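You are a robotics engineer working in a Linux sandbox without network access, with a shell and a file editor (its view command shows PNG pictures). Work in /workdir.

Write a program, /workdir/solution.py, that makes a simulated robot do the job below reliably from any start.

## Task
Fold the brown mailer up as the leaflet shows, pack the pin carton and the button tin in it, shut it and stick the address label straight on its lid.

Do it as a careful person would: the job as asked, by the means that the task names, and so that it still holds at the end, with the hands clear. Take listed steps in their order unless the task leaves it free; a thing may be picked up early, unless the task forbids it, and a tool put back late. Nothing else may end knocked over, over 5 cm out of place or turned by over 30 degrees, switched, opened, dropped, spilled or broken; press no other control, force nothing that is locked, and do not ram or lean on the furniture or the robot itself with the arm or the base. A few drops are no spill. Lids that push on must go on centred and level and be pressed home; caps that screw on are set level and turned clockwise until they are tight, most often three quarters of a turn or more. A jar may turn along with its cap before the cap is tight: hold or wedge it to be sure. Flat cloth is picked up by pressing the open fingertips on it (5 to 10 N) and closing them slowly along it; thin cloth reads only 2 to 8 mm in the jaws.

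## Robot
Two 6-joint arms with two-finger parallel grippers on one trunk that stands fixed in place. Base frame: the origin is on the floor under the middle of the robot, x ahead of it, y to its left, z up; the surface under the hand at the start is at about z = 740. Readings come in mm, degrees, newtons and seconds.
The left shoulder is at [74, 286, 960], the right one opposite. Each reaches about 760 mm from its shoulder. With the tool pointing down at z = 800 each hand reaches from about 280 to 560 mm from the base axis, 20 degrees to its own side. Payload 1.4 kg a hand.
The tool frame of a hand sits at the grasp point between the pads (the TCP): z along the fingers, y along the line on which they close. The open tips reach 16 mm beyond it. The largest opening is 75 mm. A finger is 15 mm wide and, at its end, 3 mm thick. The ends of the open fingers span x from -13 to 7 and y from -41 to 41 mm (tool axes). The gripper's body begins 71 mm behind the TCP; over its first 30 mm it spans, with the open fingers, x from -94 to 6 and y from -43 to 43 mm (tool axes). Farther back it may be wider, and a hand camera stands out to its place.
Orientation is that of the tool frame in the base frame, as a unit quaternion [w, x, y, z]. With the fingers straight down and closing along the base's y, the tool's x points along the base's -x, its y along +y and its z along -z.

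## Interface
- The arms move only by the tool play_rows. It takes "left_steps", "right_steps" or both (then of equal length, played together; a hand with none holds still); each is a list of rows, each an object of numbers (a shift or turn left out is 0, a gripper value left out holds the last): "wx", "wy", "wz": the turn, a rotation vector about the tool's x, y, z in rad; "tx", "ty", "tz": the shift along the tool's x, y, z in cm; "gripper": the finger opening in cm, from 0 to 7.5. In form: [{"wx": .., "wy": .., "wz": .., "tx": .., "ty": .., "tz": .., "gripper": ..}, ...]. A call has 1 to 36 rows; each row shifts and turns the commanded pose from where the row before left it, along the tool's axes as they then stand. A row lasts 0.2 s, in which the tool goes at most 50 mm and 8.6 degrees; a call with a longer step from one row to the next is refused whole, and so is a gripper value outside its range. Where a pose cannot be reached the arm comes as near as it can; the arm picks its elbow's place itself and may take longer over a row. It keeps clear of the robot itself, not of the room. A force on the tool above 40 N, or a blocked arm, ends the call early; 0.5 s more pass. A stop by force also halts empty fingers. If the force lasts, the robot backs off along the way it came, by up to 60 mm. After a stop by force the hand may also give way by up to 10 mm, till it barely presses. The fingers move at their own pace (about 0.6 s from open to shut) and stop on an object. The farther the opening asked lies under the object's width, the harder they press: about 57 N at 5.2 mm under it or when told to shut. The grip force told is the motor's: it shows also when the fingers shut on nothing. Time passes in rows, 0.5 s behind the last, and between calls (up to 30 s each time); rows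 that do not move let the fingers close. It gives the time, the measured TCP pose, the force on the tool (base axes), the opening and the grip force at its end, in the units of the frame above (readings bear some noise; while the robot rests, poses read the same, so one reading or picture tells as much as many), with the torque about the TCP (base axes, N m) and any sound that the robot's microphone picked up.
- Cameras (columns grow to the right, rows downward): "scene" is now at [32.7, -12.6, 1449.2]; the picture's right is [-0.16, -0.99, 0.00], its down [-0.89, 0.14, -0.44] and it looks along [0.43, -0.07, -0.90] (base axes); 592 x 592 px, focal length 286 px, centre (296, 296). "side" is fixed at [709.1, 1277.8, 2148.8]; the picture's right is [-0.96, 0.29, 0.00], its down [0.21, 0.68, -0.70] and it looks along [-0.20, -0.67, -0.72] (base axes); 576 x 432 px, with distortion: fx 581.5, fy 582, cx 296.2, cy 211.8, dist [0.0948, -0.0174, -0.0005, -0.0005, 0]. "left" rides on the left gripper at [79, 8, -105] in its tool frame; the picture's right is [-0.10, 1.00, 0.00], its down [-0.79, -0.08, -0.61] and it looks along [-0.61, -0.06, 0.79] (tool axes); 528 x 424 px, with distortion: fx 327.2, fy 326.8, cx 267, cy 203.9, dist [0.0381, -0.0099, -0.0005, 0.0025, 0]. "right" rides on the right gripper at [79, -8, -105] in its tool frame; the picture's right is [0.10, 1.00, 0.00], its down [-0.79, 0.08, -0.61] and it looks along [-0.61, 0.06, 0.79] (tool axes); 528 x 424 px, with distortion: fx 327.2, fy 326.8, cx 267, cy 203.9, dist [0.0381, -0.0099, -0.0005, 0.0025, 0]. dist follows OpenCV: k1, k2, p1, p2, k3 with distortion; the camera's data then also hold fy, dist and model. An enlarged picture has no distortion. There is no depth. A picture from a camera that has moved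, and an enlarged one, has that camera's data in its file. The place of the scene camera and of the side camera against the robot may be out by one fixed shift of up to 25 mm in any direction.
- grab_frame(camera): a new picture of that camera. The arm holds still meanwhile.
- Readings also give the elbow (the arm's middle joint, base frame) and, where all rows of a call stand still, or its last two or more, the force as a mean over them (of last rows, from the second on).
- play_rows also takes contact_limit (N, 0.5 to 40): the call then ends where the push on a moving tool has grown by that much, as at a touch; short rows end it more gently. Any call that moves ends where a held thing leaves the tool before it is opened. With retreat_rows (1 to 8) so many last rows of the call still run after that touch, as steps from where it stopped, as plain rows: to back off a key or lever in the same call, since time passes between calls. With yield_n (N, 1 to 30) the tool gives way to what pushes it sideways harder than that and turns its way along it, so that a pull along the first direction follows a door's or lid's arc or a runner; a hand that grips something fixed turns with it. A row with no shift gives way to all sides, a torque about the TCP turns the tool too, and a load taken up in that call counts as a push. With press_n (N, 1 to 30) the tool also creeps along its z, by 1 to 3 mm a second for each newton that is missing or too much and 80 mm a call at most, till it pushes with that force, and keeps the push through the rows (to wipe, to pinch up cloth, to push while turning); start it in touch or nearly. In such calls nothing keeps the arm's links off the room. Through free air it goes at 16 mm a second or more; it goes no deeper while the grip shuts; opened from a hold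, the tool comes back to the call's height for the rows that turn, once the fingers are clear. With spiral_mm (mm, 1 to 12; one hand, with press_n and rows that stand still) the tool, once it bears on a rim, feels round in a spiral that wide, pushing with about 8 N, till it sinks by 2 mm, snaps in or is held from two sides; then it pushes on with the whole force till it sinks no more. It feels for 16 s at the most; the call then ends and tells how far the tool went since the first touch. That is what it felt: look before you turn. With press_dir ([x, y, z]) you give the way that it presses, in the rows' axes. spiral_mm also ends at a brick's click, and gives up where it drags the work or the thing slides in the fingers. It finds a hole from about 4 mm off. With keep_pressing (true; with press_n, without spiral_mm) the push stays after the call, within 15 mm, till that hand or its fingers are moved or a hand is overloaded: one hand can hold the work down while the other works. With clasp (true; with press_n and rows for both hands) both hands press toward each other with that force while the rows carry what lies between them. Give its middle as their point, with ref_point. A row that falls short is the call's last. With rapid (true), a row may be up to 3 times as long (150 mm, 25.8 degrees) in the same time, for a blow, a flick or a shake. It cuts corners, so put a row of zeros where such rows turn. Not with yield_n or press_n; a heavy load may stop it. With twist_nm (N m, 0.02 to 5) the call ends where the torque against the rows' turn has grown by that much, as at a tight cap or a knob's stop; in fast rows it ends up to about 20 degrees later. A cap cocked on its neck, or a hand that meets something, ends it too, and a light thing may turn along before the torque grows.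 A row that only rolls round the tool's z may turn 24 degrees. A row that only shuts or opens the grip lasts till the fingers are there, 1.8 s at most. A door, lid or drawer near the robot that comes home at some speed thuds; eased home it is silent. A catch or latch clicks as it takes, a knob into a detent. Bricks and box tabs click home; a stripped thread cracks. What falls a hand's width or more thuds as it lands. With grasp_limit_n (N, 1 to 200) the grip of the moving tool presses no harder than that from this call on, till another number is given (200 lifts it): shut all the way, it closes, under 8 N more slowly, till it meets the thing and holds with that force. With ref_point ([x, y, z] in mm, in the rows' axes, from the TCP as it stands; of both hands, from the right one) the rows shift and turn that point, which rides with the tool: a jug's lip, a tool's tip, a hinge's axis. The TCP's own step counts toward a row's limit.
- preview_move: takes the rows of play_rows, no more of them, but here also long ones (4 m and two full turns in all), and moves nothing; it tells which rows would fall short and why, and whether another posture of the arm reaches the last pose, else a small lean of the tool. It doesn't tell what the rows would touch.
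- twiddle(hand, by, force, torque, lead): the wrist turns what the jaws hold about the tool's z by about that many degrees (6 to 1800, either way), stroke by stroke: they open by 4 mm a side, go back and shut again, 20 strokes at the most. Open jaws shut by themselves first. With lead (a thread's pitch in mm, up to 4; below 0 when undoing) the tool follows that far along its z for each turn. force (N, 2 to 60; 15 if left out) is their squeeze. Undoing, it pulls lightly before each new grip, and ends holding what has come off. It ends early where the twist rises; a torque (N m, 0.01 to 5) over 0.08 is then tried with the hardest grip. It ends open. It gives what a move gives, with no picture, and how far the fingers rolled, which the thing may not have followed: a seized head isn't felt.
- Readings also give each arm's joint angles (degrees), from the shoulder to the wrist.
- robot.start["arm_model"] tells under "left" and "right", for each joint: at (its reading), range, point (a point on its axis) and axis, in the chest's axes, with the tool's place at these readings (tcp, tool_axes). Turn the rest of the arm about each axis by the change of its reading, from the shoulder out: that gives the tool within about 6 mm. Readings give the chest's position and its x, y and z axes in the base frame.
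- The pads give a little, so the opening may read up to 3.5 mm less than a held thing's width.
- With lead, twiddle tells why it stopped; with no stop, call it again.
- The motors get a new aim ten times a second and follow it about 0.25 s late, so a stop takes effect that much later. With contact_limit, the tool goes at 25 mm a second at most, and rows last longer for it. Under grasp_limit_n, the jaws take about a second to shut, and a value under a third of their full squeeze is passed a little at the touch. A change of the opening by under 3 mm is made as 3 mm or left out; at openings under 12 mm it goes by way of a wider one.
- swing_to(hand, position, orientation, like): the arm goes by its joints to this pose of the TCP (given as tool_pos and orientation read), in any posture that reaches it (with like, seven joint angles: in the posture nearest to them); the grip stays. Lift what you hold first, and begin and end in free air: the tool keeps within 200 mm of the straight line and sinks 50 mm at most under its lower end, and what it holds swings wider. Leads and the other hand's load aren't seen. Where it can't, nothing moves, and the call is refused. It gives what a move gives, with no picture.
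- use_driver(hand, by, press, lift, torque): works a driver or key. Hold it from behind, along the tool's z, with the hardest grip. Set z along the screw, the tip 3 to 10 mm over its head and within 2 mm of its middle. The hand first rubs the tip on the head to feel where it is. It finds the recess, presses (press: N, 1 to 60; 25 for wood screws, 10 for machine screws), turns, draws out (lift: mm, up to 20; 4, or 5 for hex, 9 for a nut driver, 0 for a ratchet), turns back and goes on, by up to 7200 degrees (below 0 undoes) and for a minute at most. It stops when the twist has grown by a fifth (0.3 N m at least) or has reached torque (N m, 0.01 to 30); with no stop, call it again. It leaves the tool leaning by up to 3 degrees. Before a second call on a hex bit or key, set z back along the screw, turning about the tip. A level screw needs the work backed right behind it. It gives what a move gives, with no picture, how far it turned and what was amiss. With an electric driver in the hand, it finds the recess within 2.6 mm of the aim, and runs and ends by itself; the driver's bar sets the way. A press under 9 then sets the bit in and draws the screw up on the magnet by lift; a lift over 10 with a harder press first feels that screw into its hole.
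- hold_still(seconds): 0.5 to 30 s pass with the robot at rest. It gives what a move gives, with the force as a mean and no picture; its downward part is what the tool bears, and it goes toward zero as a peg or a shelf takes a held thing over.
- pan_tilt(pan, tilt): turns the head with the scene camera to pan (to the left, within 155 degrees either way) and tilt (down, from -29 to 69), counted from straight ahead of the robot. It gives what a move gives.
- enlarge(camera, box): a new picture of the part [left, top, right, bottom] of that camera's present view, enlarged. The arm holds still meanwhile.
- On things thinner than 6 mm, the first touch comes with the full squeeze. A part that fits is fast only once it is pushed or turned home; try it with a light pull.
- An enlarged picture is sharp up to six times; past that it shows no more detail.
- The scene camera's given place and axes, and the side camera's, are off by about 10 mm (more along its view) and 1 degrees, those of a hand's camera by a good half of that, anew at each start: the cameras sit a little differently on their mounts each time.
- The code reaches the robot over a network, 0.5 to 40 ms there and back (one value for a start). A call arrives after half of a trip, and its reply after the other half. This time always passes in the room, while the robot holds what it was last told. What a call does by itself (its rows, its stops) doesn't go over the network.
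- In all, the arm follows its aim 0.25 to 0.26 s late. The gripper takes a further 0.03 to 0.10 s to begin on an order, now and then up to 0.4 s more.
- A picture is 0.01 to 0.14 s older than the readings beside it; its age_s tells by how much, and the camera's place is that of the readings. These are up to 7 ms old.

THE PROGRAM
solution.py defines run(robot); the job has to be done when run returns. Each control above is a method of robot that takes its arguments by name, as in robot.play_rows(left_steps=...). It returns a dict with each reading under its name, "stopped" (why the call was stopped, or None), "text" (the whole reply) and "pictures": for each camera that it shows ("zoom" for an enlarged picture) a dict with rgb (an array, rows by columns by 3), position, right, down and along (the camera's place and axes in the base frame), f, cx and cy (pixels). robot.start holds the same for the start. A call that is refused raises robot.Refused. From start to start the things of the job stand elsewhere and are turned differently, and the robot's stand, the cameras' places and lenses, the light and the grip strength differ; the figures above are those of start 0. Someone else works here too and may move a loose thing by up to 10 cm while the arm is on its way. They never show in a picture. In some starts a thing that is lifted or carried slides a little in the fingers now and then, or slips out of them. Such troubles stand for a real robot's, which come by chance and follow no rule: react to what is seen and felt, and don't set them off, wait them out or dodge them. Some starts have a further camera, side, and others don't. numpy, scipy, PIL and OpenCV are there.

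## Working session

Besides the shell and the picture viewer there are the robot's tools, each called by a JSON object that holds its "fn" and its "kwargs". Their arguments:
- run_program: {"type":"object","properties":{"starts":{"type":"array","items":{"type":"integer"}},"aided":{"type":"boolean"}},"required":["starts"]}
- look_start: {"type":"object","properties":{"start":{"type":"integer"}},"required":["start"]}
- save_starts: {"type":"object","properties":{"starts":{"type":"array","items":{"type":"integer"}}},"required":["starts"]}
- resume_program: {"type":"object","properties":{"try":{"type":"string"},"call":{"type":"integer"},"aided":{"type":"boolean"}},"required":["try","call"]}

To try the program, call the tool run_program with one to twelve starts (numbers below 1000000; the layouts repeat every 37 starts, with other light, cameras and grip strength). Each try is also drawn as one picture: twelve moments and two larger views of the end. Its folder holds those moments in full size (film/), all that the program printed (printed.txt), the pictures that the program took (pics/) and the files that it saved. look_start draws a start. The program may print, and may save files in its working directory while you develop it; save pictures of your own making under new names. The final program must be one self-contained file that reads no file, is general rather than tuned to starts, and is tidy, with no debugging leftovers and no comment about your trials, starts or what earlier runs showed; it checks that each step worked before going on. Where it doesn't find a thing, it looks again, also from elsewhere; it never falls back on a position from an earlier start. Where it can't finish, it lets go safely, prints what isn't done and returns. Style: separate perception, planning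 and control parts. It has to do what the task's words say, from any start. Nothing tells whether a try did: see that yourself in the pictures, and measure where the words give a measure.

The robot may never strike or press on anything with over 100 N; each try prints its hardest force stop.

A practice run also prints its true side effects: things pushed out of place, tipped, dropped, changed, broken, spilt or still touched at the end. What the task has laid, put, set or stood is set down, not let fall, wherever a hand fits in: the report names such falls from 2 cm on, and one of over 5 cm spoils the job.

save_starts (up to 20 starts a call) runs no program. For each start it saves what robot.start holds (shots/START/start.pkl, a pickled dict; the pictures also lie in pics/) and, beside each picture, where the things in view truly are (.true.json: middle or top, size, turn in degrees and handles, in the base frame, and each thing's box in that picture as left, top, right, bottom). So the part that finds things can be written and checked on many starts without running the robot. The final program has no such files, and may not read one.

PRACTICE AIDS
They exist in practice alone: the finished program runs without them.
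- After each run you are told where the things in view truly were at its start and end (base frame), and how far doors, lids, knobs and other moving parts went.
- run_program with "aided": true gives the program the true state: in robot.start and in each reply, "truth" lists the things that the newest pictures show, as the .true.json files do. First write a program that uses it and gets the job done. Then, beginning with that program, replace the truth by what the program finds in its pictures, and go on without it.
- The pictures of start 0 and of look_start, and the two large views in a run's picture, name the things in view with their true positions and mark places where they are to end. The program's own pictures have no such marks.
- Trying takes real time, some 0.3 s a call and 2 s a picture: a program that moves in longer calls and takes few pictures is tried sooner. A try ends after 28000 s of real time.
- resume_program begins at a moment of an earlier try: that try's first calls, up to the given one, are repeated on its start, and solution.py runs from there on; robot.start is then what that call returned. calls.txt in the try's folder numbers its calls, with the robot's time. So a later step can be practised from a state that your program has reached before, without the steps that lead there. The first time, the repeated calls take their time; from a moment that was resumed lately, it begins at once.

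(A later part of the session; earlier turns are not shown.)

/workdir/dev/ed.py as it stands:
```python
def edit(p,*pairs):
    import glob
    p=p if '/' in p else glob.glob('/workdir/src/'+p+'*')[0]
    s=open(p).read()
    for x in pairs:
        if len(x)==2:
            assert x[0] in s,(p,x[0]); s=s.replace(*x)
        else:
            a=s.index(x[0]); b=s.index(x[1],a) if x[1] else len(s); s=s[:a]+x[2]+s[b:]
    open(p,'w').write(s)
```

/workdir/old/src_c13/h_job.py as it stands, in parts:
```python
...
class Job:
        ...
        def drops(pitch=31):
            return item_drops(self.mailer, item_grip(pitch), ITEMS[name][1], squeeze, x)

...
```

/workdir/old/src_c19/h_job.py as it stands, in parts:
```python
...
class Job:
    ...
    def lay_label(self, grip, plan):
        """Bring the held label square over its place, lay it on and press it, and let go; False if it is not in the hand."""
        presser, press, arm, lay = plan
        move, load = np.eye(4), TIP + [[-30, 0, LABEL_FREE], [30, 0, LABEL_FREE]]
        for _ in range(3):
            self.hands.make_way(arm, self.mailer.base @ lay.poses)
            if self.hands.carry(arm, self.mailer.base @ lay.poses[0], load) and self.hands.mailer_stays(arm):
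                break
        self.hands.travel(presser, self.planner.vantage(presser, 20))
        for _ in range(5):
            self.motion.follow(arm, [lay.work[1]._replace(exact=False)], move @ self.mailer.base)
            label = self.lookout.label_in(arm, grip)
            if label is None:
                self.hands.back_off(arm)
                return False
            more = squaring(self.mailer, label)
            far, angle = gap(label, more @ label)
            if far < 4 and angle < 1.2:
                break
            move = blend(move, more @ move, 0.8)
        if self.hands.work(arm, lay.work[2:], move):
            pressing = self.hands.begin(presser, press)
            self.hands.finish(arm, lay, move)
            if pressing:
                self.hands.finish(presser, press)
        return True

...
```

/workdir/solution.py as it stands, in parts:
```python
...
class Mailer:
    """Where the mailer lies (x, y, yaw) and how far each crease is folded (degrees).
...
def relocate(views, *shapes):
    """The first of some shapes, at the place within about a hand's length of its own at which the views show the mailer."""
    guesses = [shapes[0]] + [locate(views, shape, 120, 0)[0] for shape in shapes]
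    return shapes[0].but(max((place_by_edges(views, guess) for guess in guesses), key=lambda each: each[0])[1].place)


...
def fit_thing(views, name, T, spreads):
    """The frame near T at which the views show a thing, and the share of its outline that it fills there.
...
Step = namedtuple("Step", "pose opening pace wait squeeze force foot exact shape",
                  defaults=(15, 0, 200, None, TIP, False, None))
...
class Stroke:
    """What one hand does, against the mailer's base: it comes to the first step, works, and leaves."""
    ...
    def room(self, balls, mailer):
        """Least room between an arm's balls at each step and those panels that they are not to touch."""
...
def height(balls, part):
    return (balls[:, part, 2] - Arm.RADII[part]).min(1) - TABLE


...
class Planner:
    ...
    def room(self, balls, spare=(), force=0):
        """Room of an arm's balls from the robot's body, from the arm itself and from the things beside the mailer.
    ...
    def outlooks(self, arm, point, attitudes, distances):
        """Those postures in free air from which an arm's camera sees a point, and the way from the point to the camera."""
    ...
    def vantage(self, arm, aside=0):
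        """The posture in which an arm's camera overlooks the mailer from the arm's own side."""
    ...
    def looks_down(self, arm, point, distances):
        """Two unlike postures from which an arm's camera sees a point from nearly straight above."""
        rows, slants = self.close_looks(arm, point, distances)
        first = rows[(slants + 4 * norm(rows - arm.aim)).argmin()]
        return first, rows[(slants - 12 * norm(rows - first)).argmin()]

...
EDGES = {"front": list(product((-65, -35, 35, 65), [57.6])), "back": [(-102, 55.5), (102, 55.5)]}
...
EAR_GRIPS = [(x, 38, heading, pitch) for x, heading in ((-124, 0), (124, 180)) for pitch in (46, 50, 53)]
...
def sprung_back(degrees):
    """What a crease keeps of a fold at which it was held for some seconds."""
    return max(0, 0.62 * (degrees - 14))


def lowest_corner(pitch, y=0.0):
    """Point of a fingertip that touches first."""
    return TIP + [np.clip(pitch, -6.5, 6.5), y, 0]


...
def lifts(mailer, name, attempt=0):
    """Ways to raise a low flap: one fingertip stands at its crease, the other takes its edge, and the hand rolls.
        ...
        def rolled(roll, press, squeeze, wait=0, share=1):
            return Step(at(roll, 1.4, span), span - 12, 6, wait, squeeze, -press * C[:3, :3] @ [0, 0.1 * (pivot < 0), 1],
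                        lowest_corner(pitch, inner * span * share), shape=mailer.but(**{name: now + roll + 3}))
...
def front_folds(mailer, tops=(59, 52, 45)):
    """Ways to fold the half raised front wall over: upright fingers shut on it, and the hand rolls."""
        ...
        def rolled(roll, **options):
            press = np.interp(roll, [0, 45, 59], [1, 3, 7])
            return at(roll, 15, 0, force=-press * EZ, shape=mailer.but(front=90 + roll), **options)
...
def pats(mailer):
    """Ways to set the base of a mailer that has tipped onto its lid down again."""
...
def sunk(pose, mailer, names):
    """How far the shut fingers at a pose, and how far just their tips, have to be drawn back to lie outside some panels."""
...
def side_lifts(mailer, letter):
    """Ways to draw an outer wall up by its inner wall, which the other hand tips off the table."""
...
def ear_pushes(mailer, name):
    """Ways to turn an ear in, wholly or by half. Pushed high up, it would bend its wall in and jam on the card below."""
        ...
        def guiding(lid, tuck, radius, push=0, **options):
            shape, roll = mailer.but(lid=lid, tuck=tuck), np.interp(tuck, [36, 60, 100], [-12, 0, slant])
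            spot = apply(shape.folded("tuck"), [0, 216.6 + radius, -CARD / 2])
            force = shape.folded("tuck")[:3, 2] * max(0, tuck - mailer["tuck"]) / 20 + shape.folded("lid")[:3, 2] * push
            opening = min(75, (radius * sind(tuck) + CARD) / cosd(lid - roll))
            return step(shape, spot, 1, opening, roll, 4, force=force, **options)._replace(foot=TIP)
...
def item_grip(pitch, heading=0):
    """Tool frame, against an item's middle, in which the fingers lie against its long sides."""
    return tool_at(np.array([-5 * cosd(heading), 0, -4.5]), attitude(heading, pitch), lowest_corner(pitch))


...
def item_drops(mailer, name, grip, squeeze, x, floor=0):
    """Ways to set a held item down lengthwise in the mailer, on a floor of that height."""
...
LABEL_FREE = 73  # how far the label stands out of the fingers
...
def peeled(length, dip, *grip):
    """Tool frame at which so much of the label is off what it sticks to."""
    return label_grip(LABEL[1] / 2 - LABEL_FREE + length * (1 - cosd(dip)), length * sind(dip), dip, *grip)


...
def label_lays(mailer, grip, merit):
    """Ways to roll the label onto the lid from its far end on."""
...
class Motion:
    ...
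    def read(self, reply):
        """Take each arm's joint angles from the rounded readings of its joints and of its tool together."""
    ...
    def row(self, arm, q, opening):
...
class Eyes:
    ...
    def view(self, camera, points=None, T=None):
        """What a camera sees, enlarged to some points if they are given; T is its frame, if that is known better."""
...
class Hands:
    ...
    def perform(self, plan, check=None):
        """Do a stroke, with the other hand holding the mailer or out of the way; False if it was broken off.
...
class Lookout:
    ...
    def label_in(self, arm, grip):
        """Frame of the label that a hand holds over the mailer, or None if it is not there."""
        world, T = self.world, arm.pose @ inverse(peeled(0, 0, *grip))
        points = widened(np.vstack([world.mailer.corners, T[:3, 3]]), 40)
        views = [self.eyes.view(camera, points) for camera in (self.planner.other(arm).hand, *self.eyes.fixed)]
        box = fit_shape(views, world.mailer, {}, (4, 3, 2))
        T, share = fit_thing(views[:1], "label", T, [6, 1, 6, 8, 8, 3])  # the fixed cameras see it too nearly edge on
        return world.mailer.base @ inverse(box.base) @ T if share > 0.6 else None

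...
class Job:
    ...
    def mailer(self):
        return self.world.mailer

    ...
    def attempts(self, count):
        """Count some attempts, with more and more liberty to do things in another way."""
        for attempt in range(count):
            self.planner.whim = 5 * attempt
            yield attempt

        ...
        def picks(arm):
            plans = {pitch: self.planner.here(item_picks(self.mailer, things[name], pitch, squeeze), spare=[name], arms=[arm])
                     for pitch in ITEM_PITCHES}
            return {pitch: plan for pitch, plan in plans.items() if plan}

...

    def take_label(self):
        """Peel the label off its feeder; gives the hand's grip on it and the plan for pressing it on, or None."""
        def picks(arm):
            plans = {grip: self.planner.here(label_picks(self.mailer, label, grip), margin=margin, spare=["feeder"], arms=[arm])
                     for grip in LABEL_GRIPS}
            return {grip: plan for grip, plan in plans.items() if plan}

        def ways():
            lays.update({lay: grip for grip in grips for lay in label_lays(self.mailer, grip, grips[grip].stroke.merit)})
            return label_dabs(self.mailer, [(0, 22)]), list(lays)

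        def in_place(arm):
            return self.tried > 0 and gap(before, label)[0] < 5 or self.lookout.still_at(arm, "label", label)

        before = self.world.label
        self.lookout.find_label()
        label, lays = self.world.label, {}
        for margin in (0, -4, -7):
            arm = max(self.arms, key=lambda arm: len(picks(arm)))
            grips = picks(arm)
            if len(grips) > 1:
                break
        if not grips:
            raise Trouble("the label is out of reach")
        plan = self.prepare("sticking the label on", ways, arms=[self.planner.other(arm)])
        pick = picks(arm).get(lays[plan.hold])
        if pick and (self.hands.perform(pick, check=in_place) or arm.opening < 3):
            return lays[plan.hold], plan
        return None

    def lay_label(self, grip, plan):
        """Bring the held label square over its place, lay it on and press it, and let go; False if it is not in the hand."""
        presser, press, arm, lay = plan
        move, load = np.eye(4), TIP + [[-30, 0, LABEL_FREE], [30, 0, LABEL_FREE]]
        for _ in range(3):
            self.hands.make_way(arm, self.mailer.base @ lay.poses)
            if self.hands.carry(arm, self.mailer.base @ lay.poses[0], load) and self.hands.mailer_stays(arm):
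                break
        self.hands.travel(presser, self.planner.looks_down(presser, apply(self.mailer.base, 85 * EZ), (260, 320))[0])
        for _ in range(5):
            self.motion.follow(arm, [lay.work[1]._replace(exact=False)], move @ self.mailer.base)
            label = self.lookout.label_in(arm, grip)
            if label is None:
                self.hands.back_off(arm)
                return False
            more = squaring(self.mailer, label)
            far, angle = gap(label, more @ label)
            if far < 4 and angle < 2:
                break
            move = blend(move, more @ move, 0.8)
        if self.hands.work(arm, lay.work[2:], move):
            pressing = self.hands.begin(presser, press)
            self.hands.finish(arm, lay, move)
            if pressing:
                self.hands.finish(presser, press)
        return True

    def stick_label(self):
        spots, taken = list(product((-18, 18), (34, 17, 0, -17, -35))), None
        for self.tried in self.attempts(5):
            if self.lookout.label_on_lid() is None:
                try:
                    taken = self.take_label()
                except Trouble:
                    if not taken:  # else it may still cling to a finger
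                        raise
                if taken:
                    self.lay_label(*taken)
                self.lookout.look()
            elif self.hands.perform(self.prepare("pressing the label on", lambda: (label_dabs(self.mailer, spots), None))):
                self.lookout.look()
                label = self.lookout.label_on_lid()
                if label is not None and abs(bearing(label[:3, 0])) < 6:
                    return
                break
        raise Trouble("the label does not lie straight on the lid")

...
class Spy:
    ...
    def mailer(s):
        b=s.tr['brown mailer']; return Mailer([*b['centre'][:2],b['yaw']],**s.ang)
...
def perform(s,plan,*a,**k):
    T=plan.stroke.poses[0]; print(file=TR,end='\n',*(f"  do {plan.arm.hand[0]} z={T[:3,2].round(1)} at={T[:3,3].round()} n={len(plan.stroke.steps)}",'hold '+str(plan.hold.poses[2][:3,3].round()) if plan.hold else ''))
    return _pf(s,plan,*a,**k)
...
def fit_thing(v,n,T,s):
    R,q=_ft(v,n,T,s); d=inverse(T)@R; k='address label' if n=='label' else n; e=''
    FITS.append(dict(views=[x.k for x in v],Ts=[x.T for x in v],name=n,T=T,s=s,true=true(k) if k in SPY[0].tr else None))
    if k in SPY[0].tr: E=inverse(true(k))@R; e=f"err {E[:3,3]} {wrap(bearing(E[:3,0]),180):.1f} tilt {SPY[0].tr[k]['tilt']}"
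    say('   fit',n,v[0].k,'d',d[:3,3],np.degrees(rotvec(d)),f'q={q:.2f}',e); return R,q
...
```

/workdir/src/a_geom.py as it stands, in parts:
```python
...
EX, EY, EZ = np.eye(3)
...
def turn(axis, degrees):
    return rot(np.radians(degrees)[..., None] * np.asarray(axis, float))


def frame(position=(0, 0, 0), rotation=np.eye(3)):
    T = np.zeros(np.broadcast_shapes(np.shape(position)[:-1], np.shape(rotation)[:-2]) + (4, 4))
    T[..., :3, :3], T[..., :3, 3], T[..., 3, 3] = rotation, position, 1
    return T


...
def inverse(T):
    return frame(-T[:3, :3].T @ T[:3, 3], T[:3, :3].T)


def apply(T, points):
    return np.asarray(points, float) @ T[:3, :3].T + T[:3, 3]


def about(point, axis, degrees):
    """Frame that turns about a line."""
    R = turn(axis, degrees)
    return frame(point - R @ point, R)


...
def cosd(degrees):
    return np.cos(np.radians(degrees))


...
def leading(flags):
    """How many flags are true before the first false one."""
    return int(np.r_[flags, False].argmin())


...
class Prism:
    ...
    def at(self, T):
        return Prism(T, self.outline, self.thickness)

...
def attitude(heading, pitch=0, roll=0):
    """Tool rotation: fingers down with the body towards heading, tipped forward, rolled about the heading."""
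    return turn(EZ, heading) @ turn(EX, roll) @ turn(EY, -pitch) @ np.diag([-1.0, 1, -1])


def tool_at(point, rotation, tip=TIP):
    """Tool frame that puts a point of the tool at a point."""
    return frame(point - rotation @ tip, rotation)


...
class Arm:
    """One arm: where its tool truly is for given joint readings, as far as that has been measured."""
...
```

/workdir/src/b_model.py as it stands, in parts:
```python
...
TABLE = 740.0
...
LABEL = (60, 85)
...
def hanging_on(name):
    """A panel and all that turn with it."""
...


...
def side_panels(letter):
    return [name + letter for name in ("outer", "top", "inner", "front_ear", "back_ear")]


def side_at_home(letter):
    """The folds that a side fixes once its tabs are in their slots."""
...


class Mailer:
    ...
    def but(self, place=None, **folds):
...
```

```bash
cd /workdir && awk 'length>130{print FILENAME":"FNR": "$0}' src/*.py; echo; grep -n "lid_holds" src/*.py; sed -n '/^LABEL_GRIPS/,$p' src/e_strokes.py; sed -n '/    def here/,/    def route/p' src/d_plan.py | head -90
```

```text
src/c_see.py:298:                 for least, cast, light in ((0.2, 0.12, 40), (0.09, 0.12, 70), (-0.01, 0.12, 170), (-0.04, 0.16, 115), (0.35, 0.22, 30))]
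src/c_see.py:363:     covered = cv2.morphologyEx((paper & ~bare & (grid[..., 0] > 520) & (abs(grid[..., 1]) < 480)).astype(np.uint8), cv2.MORPH_OPEN, np.ones((3, 3)))
src/c_track.py:82:         return [dict(zip(side_panels(letter), (angle, *curl))) for angle in range(0, 92, 2) for curl in curls] + [side_at_home(letter)]
src/c_track.py:118:     guesses = [relocate(views, *(shape.but(rear=tilt, back=tilt or shape["back"]) for shape in (expected, last))) for tilt in tilts]
src/d_plan.py:210:             rows, ways = self.outlooks(arm, middle + share * ([460, 120 * arm.side, TABLE] - middle), attitudes, (360, 410, 460, 510))
src/d_plan.py:389:                     count = leading(free & (slack > 6) & (self.room(balls, force=12) > 8) & (height(balls, Arm.BEHIND_FINGERS) > 30))
src/e_strokes.py:9: GRIPS = {"front": [(x, 32 + pitch / 5, heading, pitch) for x, heading, pitch in product((-52, -30, 0, 30, 52), (0, 180), (0, 22, 35, 45))] + EAR_GRIPS,
src/e_strokes.py:149:     for (x, length), heading, pitch, top in product(EDGES[name], (0, 180), [0] if slippery and attempt > 3 else (0, 10, 18), tops):
src/e_strokes.py:182:             return Step(C @ frame(x * EX, turn(EX, roll)) @ tool_at(np.array([0, y, z]), attitude(heading, pitch), tip), opening, **options)
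src/e_strokes.py:188:         work = [at(0, 75, wide, -10), at(0, 15, wide, -10, exact=True), at(0, 15, 0, pace=3, wait=0.4, shape=mailer.but(front=90)),
src/e_strokes.py:199:         high, low = (Step(tool_at(np.array([x, 12, z]), attitude(heading, pitch), lowest_corner(pitch)), 0, 8, shape=level) for z in (75, 0))
src/e_strokes.py:256:         depths, tips = np.transpose([sunk(tool_at(spot, each), shape, hanging_on(name)) for spot, each, shape in zip(spots, R, shapes)])
src/e_strokes.py:294:     up, kept = (held.but(**{outer: angle, "top" + letter: min(held["top" + letter], 4), inner: 4}) for angle in (90, sprung_back(90)))
src/e_strokes.py:476:         work += [guiding(53, 112, 36, wait=0.6), guiding(62, 113, 31, 1), guiding(71, 110, 23, 2), guiding(78, 103, 17, 2.5, wait=0.6)]
src/e_strokes.py:543:         strokes.append(Stroke(work, [at(0, width + 7, 1, wait=0.6), at(24, width + 7, 1, pace=6), at(95, width + 7, 8)], [x, 0, 0],
src/f_control.py:77:             rows = {arm.hand + "_steps": [self.row(arm, *row) for row in track[done:done + size]] for arm, track in tracks.items()}
src/g_hands.py:319:                 best, world.mailer, around = max(best, (share, mailer), key=lambda each: each[0]), world.mailer.but(mailer.place), 60
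src/h_job.py:147:             drops.update({drop: pitch for pitch in pitches for drop in item_drops(self.mailer, name, item_grip(pitch), squeeze, x)})

src/e_strokes.py:107:def lid_holds(mailer):
src/e_strokes.py:120:        return lid_holds(mailer) if degrees < 6 else []
LABEL_GRIPS = list(product([*range(-50, 51, 10), -45, 45], (1, -1)))


def label_grip(along, up, dip, swing, flip):
    """Tool frame, against the flat label, that holds its near end dipping towards the far end."""
    return tool_at(np.array([18 * sind(swing), along, up]), turn(EX, -dip) @ turn(EZ, swing) @ np.c_[flip * EX, -flip * EZ, EY])


def peeled(length, dip, *grip):
    """Tool frame at which so much of the label is off what it sticks to."""
    return label_grip(LABEL[1] / 2 - LABEL_FREE + length * (1 - cosd(dip)), length * sind(dip), dip, *grip)


def label_picks(mailer, label, grip):
    """Ways to lift the end of the label that stands out of its feeder, to shut on it, and to peel it off."""
    strokes, T = [], inverse(mailer.base) @ label
    for dip in (20, 32, 44, 54, 62):
        def at(length, opening, back=0, **options):
            return Step(T @ peeled(length, dip, *grip) @ frame(-back * EZ), opening, **options)
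        work = [at(0, 30, 45), at(0, 30, 18, exact=True), at(0, 30, pace=5, exact=True),
                at(11, 26, pace=3), at(17, 12, pace=2, wait=0.4), at(17, 0, wait=1.2)]
        strokes.append(Stroke(work, [at(length, 0, pace=4) for length in (80, 110)], merit=-abs(dip - 35) / 2))
    return strokes


def label_seat(mailer):
    """Frame of the label on the lid, as on the leaflet."""
    return mailer.folded("lid") @ frame([20, 165.5, -CARD / 2], turn(EX, 180))


def label_lays(mailer, grip, merit):
    """Ways to roll the label onto the lid from its far end on."""
    strokes, rest = [], 28 if np.prod(grip) < -35 else 14  # fingers whose broad side is down let go higher up
    for dip in (24, 32, 40, 48, 56):
        def at(pose, opening=0, shift=(0, 0, 0), **options):
            return Step(label_seat(mailer) @ frame(shift) @ pose @ frame(-grip[1] * opening / 2 * EY), opening, **options)
        first = label_grip(LABEL[1] / 2 - LABEL_FREE * cosd(dip + 6), LABEL_FREE * sind(dip + 6), dip, *grip)
        work = [at(first, shift=40 * EZ), at(first, shift=7 * EZ, exact=True), at(first, pace=2)]
        work += [at(peeled(length, dip, *grip), pace=4) for length in (60, 40, rest)]
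        leave = [at(peeled(rest, dip, *grip), 14, (0, -back, up), pace=pace, wait=wait)
                 for back, up, pace, wait in ((0, 0, 2, 0.8), (24, 0, 2, 0), (50, 30, 8, 0))]
        strokes.append(Stroke(work, leave, (), ["lid"], merit - dip / 2 - abs(grip[0]) / 2 - rest))
    return strokes


def squaring(mailer, label):
    """The move that brings the far edge of a label that is held over the lid level, and square above its place."""
    seat, end = mailer.base @ label_seat(mailer), LABEL[1] / 2 * EY
    shift = (apply(seat, end) - apply(label, end)) * [1, 1, 0]
    return twist_about(apply(label, end), np.r_[np.cross(label[:3, 0], seat[:3, 0]), shift])


def label_dabs(mailer, spots):
    """Ways to press the label on at some spots, one after the other."""
    strokes = []
    for heading, pitch in product(range(0, 360, 20), (15, 30, 45)):
        def at(spot, up, **options):
            pose = tool_at(apply(label_seat(mailer), [*spot, up]), attitude(heading, pitch), lowest_corner(pitch))
            return Step(pose, 0, 6, **options)
        work = [at(spots[0], 50)]
        for spot in spots:
            work += [at(spot, 8), at(spot, 0), at(spot, 0, force=-7 * EZ, wait=0.2), at(spot, 0), at(spot, 8)]
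        strokes.append(Stroke(work[:-2], work[-2:] + [at(spots[-1], 50)], (), ["lid"]))
    return strokes
    def here(self, strokes, holds=None, **options):
        return self.choose(strokes, holds, self.world.mailer.base[None], **options)[1]

    def slides(self):
        """Places to which the mailer can be slid, what it costs to get there, and the place before each."""
        mailer = self.world.mailer
        axes = [np.arange(250, 620, 20), np.arange(-320, 380, 20), np.arange(0, 360, 10.0)]
        places = np.stack(np.meshgrid(*axes, indexing="ij"), -1)
        index = np.arange(places.size // 3).reshape(places.shape[:3])
        places = places.reshape(-1, 3)
        start = (norm((places - mailer.place)[:, :2]) + abs(wrap(places[:, 2] - mailer.place[2]))).argmin()

        cell, corner = 4, np.array([-100, -800, 0])
        floor = np.stack(np.meshgrid(np.arange(300), np.arange(400), 0, indexing="ij"), -1)[:, :, 0] * cell + corner
        floor = floor + (TABLE + 5) * EZ
        free = np.min([solid.distance(floor) for solid in self.world.things.values()] + [norm(floor[..., :2]) - 60], 0)
        rim = np.vstack([apply(mailer.folded(name), np.vstack([hull, along_outline(hull, 30, 10)[0]]))
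                         for name, hull in HULLS.items()])
        turned = rim @ turn(EZ, axes[2]).transpose(0, 2, 1)
        spots = (places[::len(axes[2]), None, None, :2] + turned[..., :2]).reshape(len(places), -1, 2)
        cells = np.clip(np.round((spots - corner[:2]) / cell).astype(int), 0, [299, 399])
        room = free[cells[..., 0], cells[..., 1]].min(1)
        room = np.minimum(room, np.where(rim[:, 2] > 25, spots[..., 0] - 165, 500).min(1))
        support = np.minimum(self.world.on_table(places), self.world.on_table(spots.mean(1))) - 35
        room = np.minimum(room, support)
        for place in self.shunned:
            room = np.minimum(room, np.where(akin(places, place, 45), 4, 500))
        toll = 1 + (np.maximum(30 - room, 0) / 8) ** 2 + 20 * np.maximum(4 - room, 0)

        sources, targets, costs = [], [], []
        for dx, dy, dyaw in product((-1, 0, 1), repeat=3):
            a = index[max(0, -dx):len(axes[0]) - max(0, dx), max(0, -dy):len(axes[1]) - max(0, dy)].ravel()
            b = np.roll(index, (-dx, -dy, -dyaw), (0, 1, 2)).ravel()[a]
            sources.append(a), targets.append(b)
            costs.append(norm(np.array([20 * dx, 20 * dy, 20 * dyaw])) * (toll[a] + toll[b]) / 2)
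        graph = coo_matrix((np.concatenate(costs), (np.concatenate(sources), np.concatenate(targets))))
        cost, before = dijkstra(graph.tocsr(), indices=start, return_predecessors=True)
        corners = level_frame(places, 0)[:, :2] @ np.c_[HULLS["base"], np.ones(4)].T
        steady = self.world.on_table(corners.transpose(0, 2, 1)).min(1) > 0
        return places, np.where(steady & (room > 10), cost, np.inf), before

    def route(self, strokes, holds=None, away=0, **options):
```

```bash
cd /workdir && sed -n '/    def choose/,/    def here/p' src/d_plan.py; sed -n '292,301p;358,366p' src/c_see.py; echo ---; sed -n '78,84p;114,120p' src/c_track.py; echo ---; sed -n '205,213p;384,392p' src/d_plan.py; echo ---; sed -n '5,12p;105,122p;146,151p;180,190p;197,200p;253,257p;292,296p;474,478p;541,545p' src/e_strokes.py; echo ---; sed -n '74,79p' src/f_control.py
```

```text
    def choose(self, strokes, holds, bases, margin=0, spare=(), arms=None):
        """The first of the bases at which one of the strokes can be done, and the best plan for it there.

        The other hand does one of the holds meanwhile, unless that is None.
        """
        def ranked(options, arms=None):
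            pairs = list(product(arms or self.arms, options))
            slack = np.array([self.slack(arm, stroke, bases) for arm, stroke in pairs]).reshape(-1, len(bases))
            merit = np.array([stroke.merit + self.random.uniform(0, self.whim) for _, stroke in pairs])[:, None]
            return pairs, np.where(slack > 2.5 + margin / 4, np.minimum(slack, 20) + merit, -np.inf)

        def fitting(pairs, scores, base):
            for i in np.argsort(-scores)[:np.isfinite(scores).sum()]:
                balls = self.try_stroke(*pairs[i], base, margin, spare)
                if balls is not None:
                    yield Option(*pairs[i], balls, balls[len(pairs[i][1].work) - 1], scores[i])

        if not strokes or holds == []:
            return None, None
        pairs, scores = ranked(strokes, arms)
        indices = np.flatnonzero(np.isfinite(scores).any(0))
        bases, scores = bases[indices], scores[:, indices]
        helping, help_scores = ranked(holds) if holds and len(bases) else (None, None)
        for k, base in enumerate(bases):
            workers = list(islice(fitting(pairs, scores[:, k], base), 24 if holds else 1))
            if workers and not holds:
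                return indices[k], Plan(workers[0].arm, workers[0].stroke, None, None)
            helpers = workers and [each for each in fitting(helping, help_scores[:, k], base)
                                   if not workers[0].stroke.folds_into(apply(inverse(base), each.held))]
            plan = helpers and self.team(workers, helpers, 18 + margin / 2)
            if plan:
                return indices[k], plan
        return None, None

    @staticmethod
    def team(workers, helpers, least):
        """The best plan in which a working and a holding arm keep at least so far apart."""
        best, most = None, -np.inf
        held = np.array([each.held for each in helpers])[:, None]
        for worker in workers:
            others = np.flatnonzero([each.arm is not worker.arm for each in helpers])
            for i, rough in zip(others, apart(worker.balls[::2], held[others], Arm.FEW).min(1)):
                score = worker.score + helpers[i].score
                if rough > least and score + min(rough, 40) > most:
                    room = apart(worker.balls, held[i]).min()
                    if room > least and score + min(room, 40) > most:
                        best, most = Plan(*worker[:2], *helpers[i][:2]), score + min(room, 40)
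        return best

    def here(self, strokes, holds=None, **options):

def looks_like(view, name):
    """Where a view shows the colour of an item, or of paper: masks for different light, the second of which holds in any."""
    red, blue = np.moveaxis(view.tint, -1, 0)
    if name == "pin carton":
        return [(red > least) & (blue > -cast) & (view.colours[..., 0] > light)
                for least, cast, light in ((0.2, 0.12, 40), (0.09, 0.12, 70), (-0.01, 0.12, 170), (-0.04, 0.16, 115), (0.35, 0.22, 30))]
    if name == "button tin":
        return [(red < most) & (blue > least) & (blue < 0.08) & (view.colours[..., 1] > light)
                for most, least, light in ((-0.35, -0.22, 25), (-0.22, -0.22, 25), (-0.05, -0.19, 55), (-0.02, -0.12, 110))]


def find_leaflet(views):
    """A solid round the leaflet, which stands on the table and leans back."""
    grid, bare, paper = table_chart(views)
    covered = cv2.morphologyEx((paper & ~bare & (grid[..., 0] > 520) & (abs(grid[..., 1]) < 480)).astype(np.uint8), cv2.MORPH_OPEN, np.ones((3, 3)))
    count, groups, sizes, _ = cv2.connectedComponentsWithStats(covered)
    if count < 2 or sizes[1:, cv2.CC_STAT_AREA].max() < 900:
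        return None
---
        return [dict(back=angle, rear=0, lid=0) for angle in np.arange(0, 100, 1.5)] + tipped
    if name.startswith("outer"):
        curls = {(shape["top" + letter], shape["inner" + letter]) for shape in (mailer, last) if not shape.side_is_home(letter)}
        curls |= {(45, 20), (45, 45), (45, 65)} if max(mailer[name], last[name]) > 70 else set()
        return [dict(zip(side_panels(letter), (angle, *curl))) for angle in range(0, 92, 2) for curl in curls] + [side_at_home(letter)]
    if name.startswith("inner"):
        tops = {(curl, min(share * curl, 82)) for curl in range(0, 184, 5) for share in (0.35, 0.8)}
        sides = [side_at_home(letter) for letter in "LR" if expected.side_is_home(letter) and mailer["outer" + letter] > 80]
        return {name: angle for side in sides for name, angle in side.items()}

    tilts = {0} | {shape["back"] for shape in (expected, last) if 10 < shape["back"] < 45}
    guesses = [relocate(views, *(shape.but(rear=tilt, back=tilt or shape["back"]) for shape in (expected, last))) for tilt in tilts]
    mailer = max(guesses, key=likelihood).but(**{name: 0 for name in PANELS if abs(expected[name]) < 4})
    worked = [name for name in PANELS if abs(last[name] - expected[name]) > 8]
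---
        """The posture in which an arm's camera overlooks the mailer from the arm's own side."""
        corners = self.world.mailer.corners if self.world.mailer else np.array([[450, 0, TABLE]])
        middle = (corners.min(0) + corners.max(0)) / 2 - np.ptp(corners[:, 2]) / 8 * EZ
        attitudes = [attitude(-arm.side * heading, pitch) for heading in range(0, 111, 10) for pitch in range(5, 46, 5)]
        for share in (0, 0.4, 1):
            rows, ways = self.outlooks(arm, middle + share * ([460, 120 * arm.side, TABLE] - middle), attitudes, (360, 410, 460, 510))
            if len(rows):
                return rows[norm(ways - turn(EZ, -arm.side * (65 + aside)) @ [-330, 0, 350]).argmin()]
        raise Trouble(f"the {arm.hand} camera cannot be brought to overlook the mailer")
                if count > 1:
                    lifted, slack = arm.reach(above[:count], exact=False)
                    balls = arm.balls(lifted, 0)
                    against = (back[:count, :, :3, :3] @ balls[..., None])[..., 0] + back[:count, :, :3, 3]
                    free = (mailer.distances(against) - Arm.RADII)[~mailer.flat].min((0, 2), initial=50) > 8
                    count = leading(free & (slack > 6) & (self.room(balls, force=12) > 8) & (height(balls, Arm.BEHIND_FINGERS) > 30))
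            if count > 1:
                merit = min(softness[:count].min(), 1) + self.random.uniform(0, self.whim / 5)
                leads.append(Lead(arm, spot, poses[:count], arm.balls(rows[:count], 0), merit))
---
# Where along its crease, and how far out, a flat flap has a free edge.
EDGES = {"front": list(product((-65, -35, 35, 65), [57.6])), "back": [(-102, 55.5), (102, 55.5)]}
# Where along its crease and how far out a raised flap can be pinched, with the hand's heading and pitch.
EAR_GRIPS = [(x, 38, heading, pitch) for x, heading in ((-124, 0), (124, 180)) for pitch in (46, 50, 53)]
GRIPS = {"front": [(x, 32 + pitch / 5, heading, pitch) for x, heading, pitch in product((-52, -30, 0, 30, 52), (0, 180), (0, 22, 35, 45))] + EAR_GRIPS,
         "back": list(product((-112, 112), [122], (0, 180), (10, 28, 45))),
         **dict.fromkeys(("innerL", "innerR"), list(product((-22, 0, 22), [32], (0, 180), (0, 15, 30, 45, 58))))}



def lid_holds(mailer):
    """Ways to hold the shut mailer under two fingertips."""
    strokes = []
    for heading, pitch in product(range(0, 360, 20), (7, 22, 36)):
        above, near, on = (Step(tool_at(z * EZ, attitude(heading, pitch), lowest_corner(pitch)), 64, pace)
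                           for z, pace in ((115, 15), (68, 15), (58, 4)))
        strokes.append(Stroke([above, near, on, on._replace(force=-7 * EZ)], [on, above], (), ["lid"]))
    return strokes


def handles(mailer, degrees):
    """Ways in which one hand can take hold of the mailer to move it, and to turn it by so many degrees."""
    if mailer["lid"] > 85:
        return lid_holds(mailer) if degrees < 6 else []
    return wall_holds(mailer, mailer.but(front=max(mailer["front"], 86))) if mailer["front"] > 60 else []

    else:
        tops = [top for top in (58, 50, 42, 34) if sprung_back(now + top) > now + 3]
    strokes = []
    for (x, length), heading, pitch, top in product(EDGES[name], (0, 180), [0] if slippery and attempt > 3 else (0, 10, 18), tops):
        span, inner = length * cosd(now) - 1 - pivot, -cosd(heading) / 2
        if name == "back" and x * inner > 0:
        def at(roll, z, opening, y=0, **options):
            tip = lowest_corner(pitch, -cosd(heading) * opening / 2)
            return Step(C @ frame(x * EX, turn(EX, roll)) @ tool_at(np.array([0, y, z]), attitude(heading, pitch), tip), opening, **options)

        def rolled(roll, **options):
            press = np.interp(roll, [0, 45, 59], [1, 3, 7])
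            return at(roll, 15, 0, force=-press * EZ, shape=mailer.but(front=90 + roll), **options)
        wide, kept = min(75, 58 * cosd(mailer["front"]) + 24), mailer.but(front=sprung_back(90 + top))
        work = [at(0, 75, wide, -10), at(0, 15, wide, -10, exact=True), at(0, 15, 0, pace=3, wait=0.4, shape=mailer.but(front=90)),
                rolled(top / 2), rolled(top, wait=9)]
        leave = [rolled(top / 2), rolled(0), at(0, 15, 34, -8, shape=kept, wait=0.4), at(0, 75, 34, -8, shape=kept)]
    level, strokes = mailer.but(rear=0), []
    for x, heading, pitch in product((-175, 175), range(0, 360, 30), (8, 25)):
        high, low = (Step(tool_at(np.array([x, 12, z]), attitude(heading, pitch), lowest_corner(pitch)), 0, 8, shape=level) for z in (75, 0))
        strokes.append(Stroke([high, low._replace(wait=1.5)], [high], [x, 12, 0]))
        R = attitude(heading, lean + over * (14 - lean)) @ turn(EZ, twist)
        if normals[0] @ R[0, :, 2] < -0.52:
            continue
        depths, tips = np.transpose([sunk(tool_at(spot, each), shape, hanging_on(name)) for spot, each, shape in zip(spots, R, shapes)])

    outer, inner, far = "outer" + letter, "inner" + letter, "outer" + "LR".replace(letter, "")
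    held = mailer.but(front=91, heel=8 if letter == "L" else -8, **{far: max(mailer[far], 8)})
    up, kept = (held.but(**{outer: angle, "top" + letter: min(held["top" + letter], 4), inner: 4}) for angle in (90, sprung_back(90)))
    strokes = pinches(held, inner, gripped(held, inner).towards(up, 8), up.towards(kept, 3), 3)
    return strokes, wall_holds(mailer, held)
        work += [lowering(angle, roll=roll, push=1.3) for angle, roll in zip(np.linspace(lid, 52, 4), (0, 0, -5, -10))]
        work += [guiding(52, angle, 38) for angle in (36, 55, 72, 88, 104)]
        work += [guiding(53, 112, 36, wait=0.6), guiding(62, 113, 31, 1), guiding(71, 110, 23, 2), guiding(78, 103, 17, 2.5, wait=0.6)]
        work += [lowering(80, 96, 186, push=2, wait=0.4), lowering(91, 88, 194, push=3),
                 lowering(91, 88, 194, push=8, wait=4)]
            return Step(frame(spot, turn(EZ, yaw)) @ grip, opening or width, squeeze=squeeze, **options)
        work = [at(95), at(66, exact=True), at(10, pace=8), at(-1, pace=3)]
        strokes.append(Stroke(work, [at(0, width + 7, 1, wait=0.6), at(24, width + 7, 1, pace=6), at(95, width + 7, 8)], [x, 0, 0],
                              side_panels("R" if x > 0 else "L")))
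    return roomy(strokes, mailer)
---
        done, count = 0, max(map(len, tracks.values()))
        while done < count:
            size = int(np.ceil((count - done) / np.ceil((count - done) / 36)))
            rows = {arm.hand + "_steps": [self.row(arm, *row) for row in track[done:done + size]] for arm, track in tracks.items()}
            self.read(self.robot.play_rows(**rows, **options))
            text = self.reply["text"]
```

```bash
cd /workdir && cat > /tmp/e1.py <<'EOF'
exec(open('dev/ed.py').read())
edit('h',
("self.planner.looks_down(presser, apply(self.mailer.base, 85 * EZ), (260, 320))[0]", "self.planner.vantage(presser, 20)"),
("far < 4 and angle < 2:", "far < 4 and angle < 2.5:"),
('''    def take_label(self):
        """Peel the label off its feeder; gives the hand's grip on it and the plan for pressing it on, or None."""
''', '''    def take_label(self, used):
        """Peel the label off its feeder; gives the hand's grip on it and the plan for pressing it on, or None.

        The grip is added to those used, and is rather one that is not among them.
        """
'''),
('''            lays.update({lay: grip for grip in grips for lay in label_lays(self.mailer, grip, grips[grip].stroke.merit)})
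''', '''            for grip, pick in grips.items():
                lays.update(dict.fromkeys(label_lays(self.mailer, grip, pick.stroke.merit - 25 * used.count(grip)), grip))
'''),
('''        pick = picks(arm).get(lays[plan.hold])
        if pick and (self.hands.perform(pick, check=in_place) or arm.opening < 3):
            return lays[plan.hold], plan
''', '''        used.append(lays[plan.hold])
        pick = picks(arm).get(used[-1])
        if pick and (self.hands.perform(pick, check=in_place) or arm.opening < 3):
            return used[-1], plan
'''),
('''        spots, taken = list(product((-18, 18), (34, 17, 0, -17, -35))), None
        for self.tried in self.attempts(5):''', '''        spots, used, taken = list(product((-18, 18), (34, 17, 0, -17, -35))), [], None
        for self.tried in self.attempts(7):'''),
("taken = self.take_label()", "taken = self.take_label(used)"),
('''            drops.update({drop: pitch for pitch in pitches for drop in item_drops(self.mailer, name, item_grip(pitch), squeeze, x)})
''', '''            for pitch in pitches:
                drops.update(dict.fromkeys(item_drops(self.mailer, name, item_grip(pitch), squeeze, x), pitch))
'''),
)
edit('g',
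('''        world, T = self.world, arm.pose @ inverse(peeled(0, 0, *grip))
''', '''        world, droop = self.world, about((LABEL[1] / 2 - LABEL_FREE) * EY, EX, -6)
        T = arm.pose @ inverse(peeled(0, 0, *grip)) @ droop
'''),
('''fit_thing(views[:1], "label", T, [6, 1, 6, 8, 8, 3])  # the fixed cameras see it too nearly edge on''', '''fit_thing(views, "label", T, [3, 1, 8, 8, 5, 3])'''),
('''                best, world.mailer, around = max(best, (share, mailer), key=lambda each: each[0]), world.mailer.but(mailer.place), 60
''', '''                best = max(best, (share, mailer), key=lambda each: each[0])
                world.mailer, around = world.mailer.but(mailer.place), 60
'''),
)
edit('c_see',
('''        return [(red > least) & (blue > -cast) & (view.colours[..., 0] > light)
                for least, cast, light in ((0.2, 0.12, 40), (0.09, 0.12, 70), (-0.01, 0.12, 170), (-0.04, 0.16, 115), (0.35, 0.22, 30))]
''', '''        limits = (0.2, 0.12, 40), (0.09, 0.12, 70), (-0.01, 0.12, 170), (-0.04, 0.16, 115), (0.35, 0.22, 30)
        return [(red > least) & (blue > -cast) & (view.colours[..., 0] > light) for least, cast, light in limits]
'''),
('''        return [(red < most) & (blue > least) & (blue < 0.08) & (view.colours[..., 1] > light)
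                for most, least, light in ((-0.35, -0.22, 25), (-0.22, -0.22, 25), (-0.05, -0.19, 55), (-0.02, -0.12, 110))]
''', '''        limits = (-0.35, -0.22, 25), (-0.22, -0.22, 25), (-0.05, -0.19, 55), (-0.02, -0.12, 110)
        return [(red < most) & (blue > least) & (blue < 0.08) & (view.colours[..., 1] > light) for most, least, light in limits]
'''),
('''    covered = cv2.morphologyEx((paper & ~bare & (grid[..., 0] > 520) & (abs(grid[..., 1]) < 480)).astype(np.uint8), cv2.MORPH_OPEN, np.ones((3, 3)))
''', '''    far_side = (grid[..., 0] > 520) & (abs(grid[..., 1]) < 480)
    covered = cv2.morphologyEx((paper & ~bare & far_side).astype(np.uint8), cv2.MORPH_OPEN, np.ones((3, 3)))
'''),
)
edit('c_track',
('''        return [dict(zip(side_panels(letter), (angle, *curl))) for angle in range(0, 92, 2) for curl in curls] + [side_at_home(letter)]
''', '''        unshut = [dict(zip(side_panels(letter), (angle, *curl))) for angle in range(0, 92, 2) for curl in curls]
        return unshut + [side_at_home(letter)]
'''),
('''    guesses = [relocate(views, *(shape.but(rear=tilt, back=tilt or shape["back"]) for shape in (expected, last))) for tilt in tilts]
''', '''    guesses = [relocate(views, *(shape.but(rear=tilt, back=tilt or shape["back"]) for shape in (expected, last)))
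               for tilt in tilts]
'''),
)
edit('d',
('''            rows, ways = self.outlooks(arm, middle + share * ([460, 120 * arm.side, TABLE] - middle), attitudes, (360, 410, 460, 510))
''', '''            target = middle + share * ([460, 120 * arm.side, TABLE] - middle)
            rows, ways = self.outlooks(arm, target, attitudes, (360, 410, 460, 510))
'''),
('''                    count = leading(free & (slack > 6) & (self.room(balls, force=12) > 8) & (height(balls, Arm.BEHIND_FINGERS) > 30))
''', '''                    free &= (self.room(balls, force=12) > 8) & (height(balls, Arm.BEHIND_FINGERS) > 30)
                    count = leading(free & (slack > 6))
'''),
)
edit('e',
('''GRIPS = {"front": [(x, 32 + pitch / 5, heading, pitch) for x, heading, pitch in product((-52, -30, 0, 30, 52), (0, 180), (0, 22, 35, 45))] + EAR_GRIPS,
''', '''GRIPS = {"front": [(x, 32 + pitch / 5, heading, pitch)
                   for x, heading, pitch in product((-52, -30, 0, 30, 52), (0, 180), (0, 22, 35, 45))] + EAR_GRIPS,
'''),
("def lid_holds(mailer):", "def lid_holds():"), ("lid_holds(mailer) if", "lid_holds() if"),
('''    strokes = []
    for (x, length), heading, pitch, top in product(EDGES[name], (0, 180), [0] if slippery and attempt > 3 else (0, 10, 18), tops):
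''', '''    strokes, pitches = [], [0] if slippery and attempt > 3 else (0, 10, 18)
    for (x, length), heading, pitch, top in product(EDGES[name], (0, 180), pitches, tops):
'''),
('''            tip = lowest_corner(pitch, -cosd(heading) * opening / 2)
            return Step(C @ frame(x * EX, turn(EX, roll)) @ tool_at(np.array([0, y, z]), attitude(heading, pitch), tip), opening, **options)
''', '''            pose = tool_at(np.array([0, y, z]), attitude(heading, pitch), lowest_corner(pitch, -cosd(heading) * opening / 2))
            return Step(C @ frame(x * EX, turn(EX, roll)) @ pose, opening, **options)
'''),
('''        high, low = (Step(tool_at(np.array([x, 12, z]), attitude(heading, pitch), lowest_corner(pitch)), 0, 8, shape=level) for z in (75, 0))
''', '''        high, low = (Step(tool_at(np.array([x, 12, z]), attitude(heading, pitch), lowest_corner(pitch)), 0, 8, shape=level)
                     for z in (75, 0))
'''),
('''        depths, tips = np.transpose([sunk(tool_at(spot, each), shape, hanging_on(name)) for spot, each, shape in zip(spots, R, shapes)])
''', '''        depths, tips = np.transpose([sunk(tool_at(spot, each), shape, hanging_on(name))
                                     for spot, each, shape in zip(spots, R, shapes)])
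'''),
('''    up, kept = (held.but(**{outer: angle, "top" + letter: min(held["top" + letter], 4), inner: 4}) for angle in (90, sprung_back(90)))
''', '''    straight = held.but(**{"top" + letter: min(held["top" + letter], 4), inner: 4})
    up, kept = (straight.but(**{outer: angle}) for angle in (90, sprung_back(90)))
'''),
('''        work += [guiding(53, 112, 36, wait=0.6), guiding(62, 113, 31, 1), guiding(71, 110, 23, 2), guiding(78, 103, 17, 2.5, wait=0.6)]
''', '''        work += [guiding(53, 112, 36, wait=0.6), guiding(62, 113, 31, 1), guiding(71, 110, 23, 2),
                 guiding(78, 103, 17, 2.5, wait=0.6)]
'''),
('''        strokes.append(Stroke(work, [at(0, width + 7, 1, wait=0.6), at(24, width + 7, 1, pace=6), at(95, width + 7, 8)], [x, 0, 0],
                              side_panels("R" if x > 0 else "L")))
''', '''        leave = [at(0, width + 7, 1, wait=0.6), at(24, width + 7, 1, pace=6), at(95, width + 7, 8)]
        strokes.append(Stroke(work, leave, [x, 0, 0], side_panels("R" if x > 0 else "L")))
'''),
)
edit('f',
('''            rows = {arm.hand + "_steps": [self.row(arm, *row) for row in track[done:done + size]] for arm, track in tracks.items()}
''', '''            rows = {arm.hand + "_steps": [self.row(arm, *row) for row in track[done:done + size]]
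                    for arm, track in tracks.items()}
'''))
EOF
python3 /tmp/e1.py; awk 'length>130{print FILENAME":"FNR": "$0}' src/*.py; sed -n '/    def but/,/^$/p' src/b_model.py; grep -n "^def about" -A4 src/a_geom.py; cat src/*.py > solution.py; python3 -m py_compile solution.py; python3 -m pyflakes solution.py 2>&1 | head; wc solution.py; diff -r old/src_c20 src | grep -c '^[<>]'
```

```text
src/e_strokes.py:189:         work = [at(0, 75, wide, -10), at(0, 15, wide, -10, exact=True), at(0, 15, 0, pace=3, wait=0.4, shape=mailer.but(front=90)),
    def but(self, place=None, **folds):
        return Mailer(self.place if place is None else place, **{**self.folds, **folds})

65:def about(point, axis, degrees):
66-    """Frame that turns about a line."""
67-    R = turn(axis, degrees)
68-    return frame(point - R @ point, R)
69-
python3.13: No module named pyflakes
  3005  19430 157618 solution.py
93
```

```bash
cd /workdir && python3 - <<'EOF'
exec(open('dev/ed.py').read())
edit('e',('''        work = [at(0, 75, wide, -10), at(0, 15, wide, -10, exact=True), at(0, 15, 0, pace=3, wait=0.4, shape=mailer.but(front=90)),
                rolled(top / 2), rolled(top, wait=9)]''','''        work = [at(0, 75, wide, -10), at(0, 15, wide, -10, exact=True),
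                at(0, 15, 0, pace=3, wait=0.4, shape=mailer.but(front=90)), rolled(top / 2), rolled(top, wait=9)]'''))
EOF
cp -r src old/src_c21; cat src/*.py > solution.py; python3 -m py_compile solution.py; python3 -c "
import solution as s, numpy as np
m=s.Mailer([400,0,0],front=80,back=88)
print(len(s.side_lifts(m,'L')[0]), len(s.front_folds(m.but(front=45))), len(s.pats(m)), len(s.lid_holds()), len(s.lifts(s.Mailer([400,0,0]),'back',0)), len(s.ear_pushes(m,'back_earR')[0]))
print(len({x:1 for x in s.label_lays(m.but(lid=90),(0,1),0)}))
"; grep -nE "truth|open\(|pickle|print\(" solution.py; head -30 solution.py
```

```text
15 0 26 54 12 66
5
1149:            if (a, b) not in tested and not is_open(a, b):
3001:        print(f"Stopped: {trouble}. Not done: {', '.join(left)}.")
3005:        print(f"The hands are not parked: {trouble}.")
import re
from collections import namedtuple
from functools import cached_property
from itertools import islice, product, takewhile

import cv2
import numpy as np
from scipy.ndimage import map_coordinates
from scipy.optimize import least_squares, minimize
from scipy.sparse import coo_matrix
from scipy.sparse.csgraph import dijkstra
from scipy.spatial.transform import Rotation

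HANDS = ("left", "right")
EX, EY, EZ = np.eye(3)


class Trouble(Exception):
    """A step could not be done."""


# =========================================================================== geometry

def rot(vector):
    """Rotation matrices of rotation vectors (rad)."""
    vector = np.asarray(vector, float)
    if vector.ndim == 1:
        return cv2.Rodrigues(vector)[0]
    return Rotation.from_rotvec(vector.reshape(-1, 3)).as_matrix().reshape(vector.shape + (3,))
```

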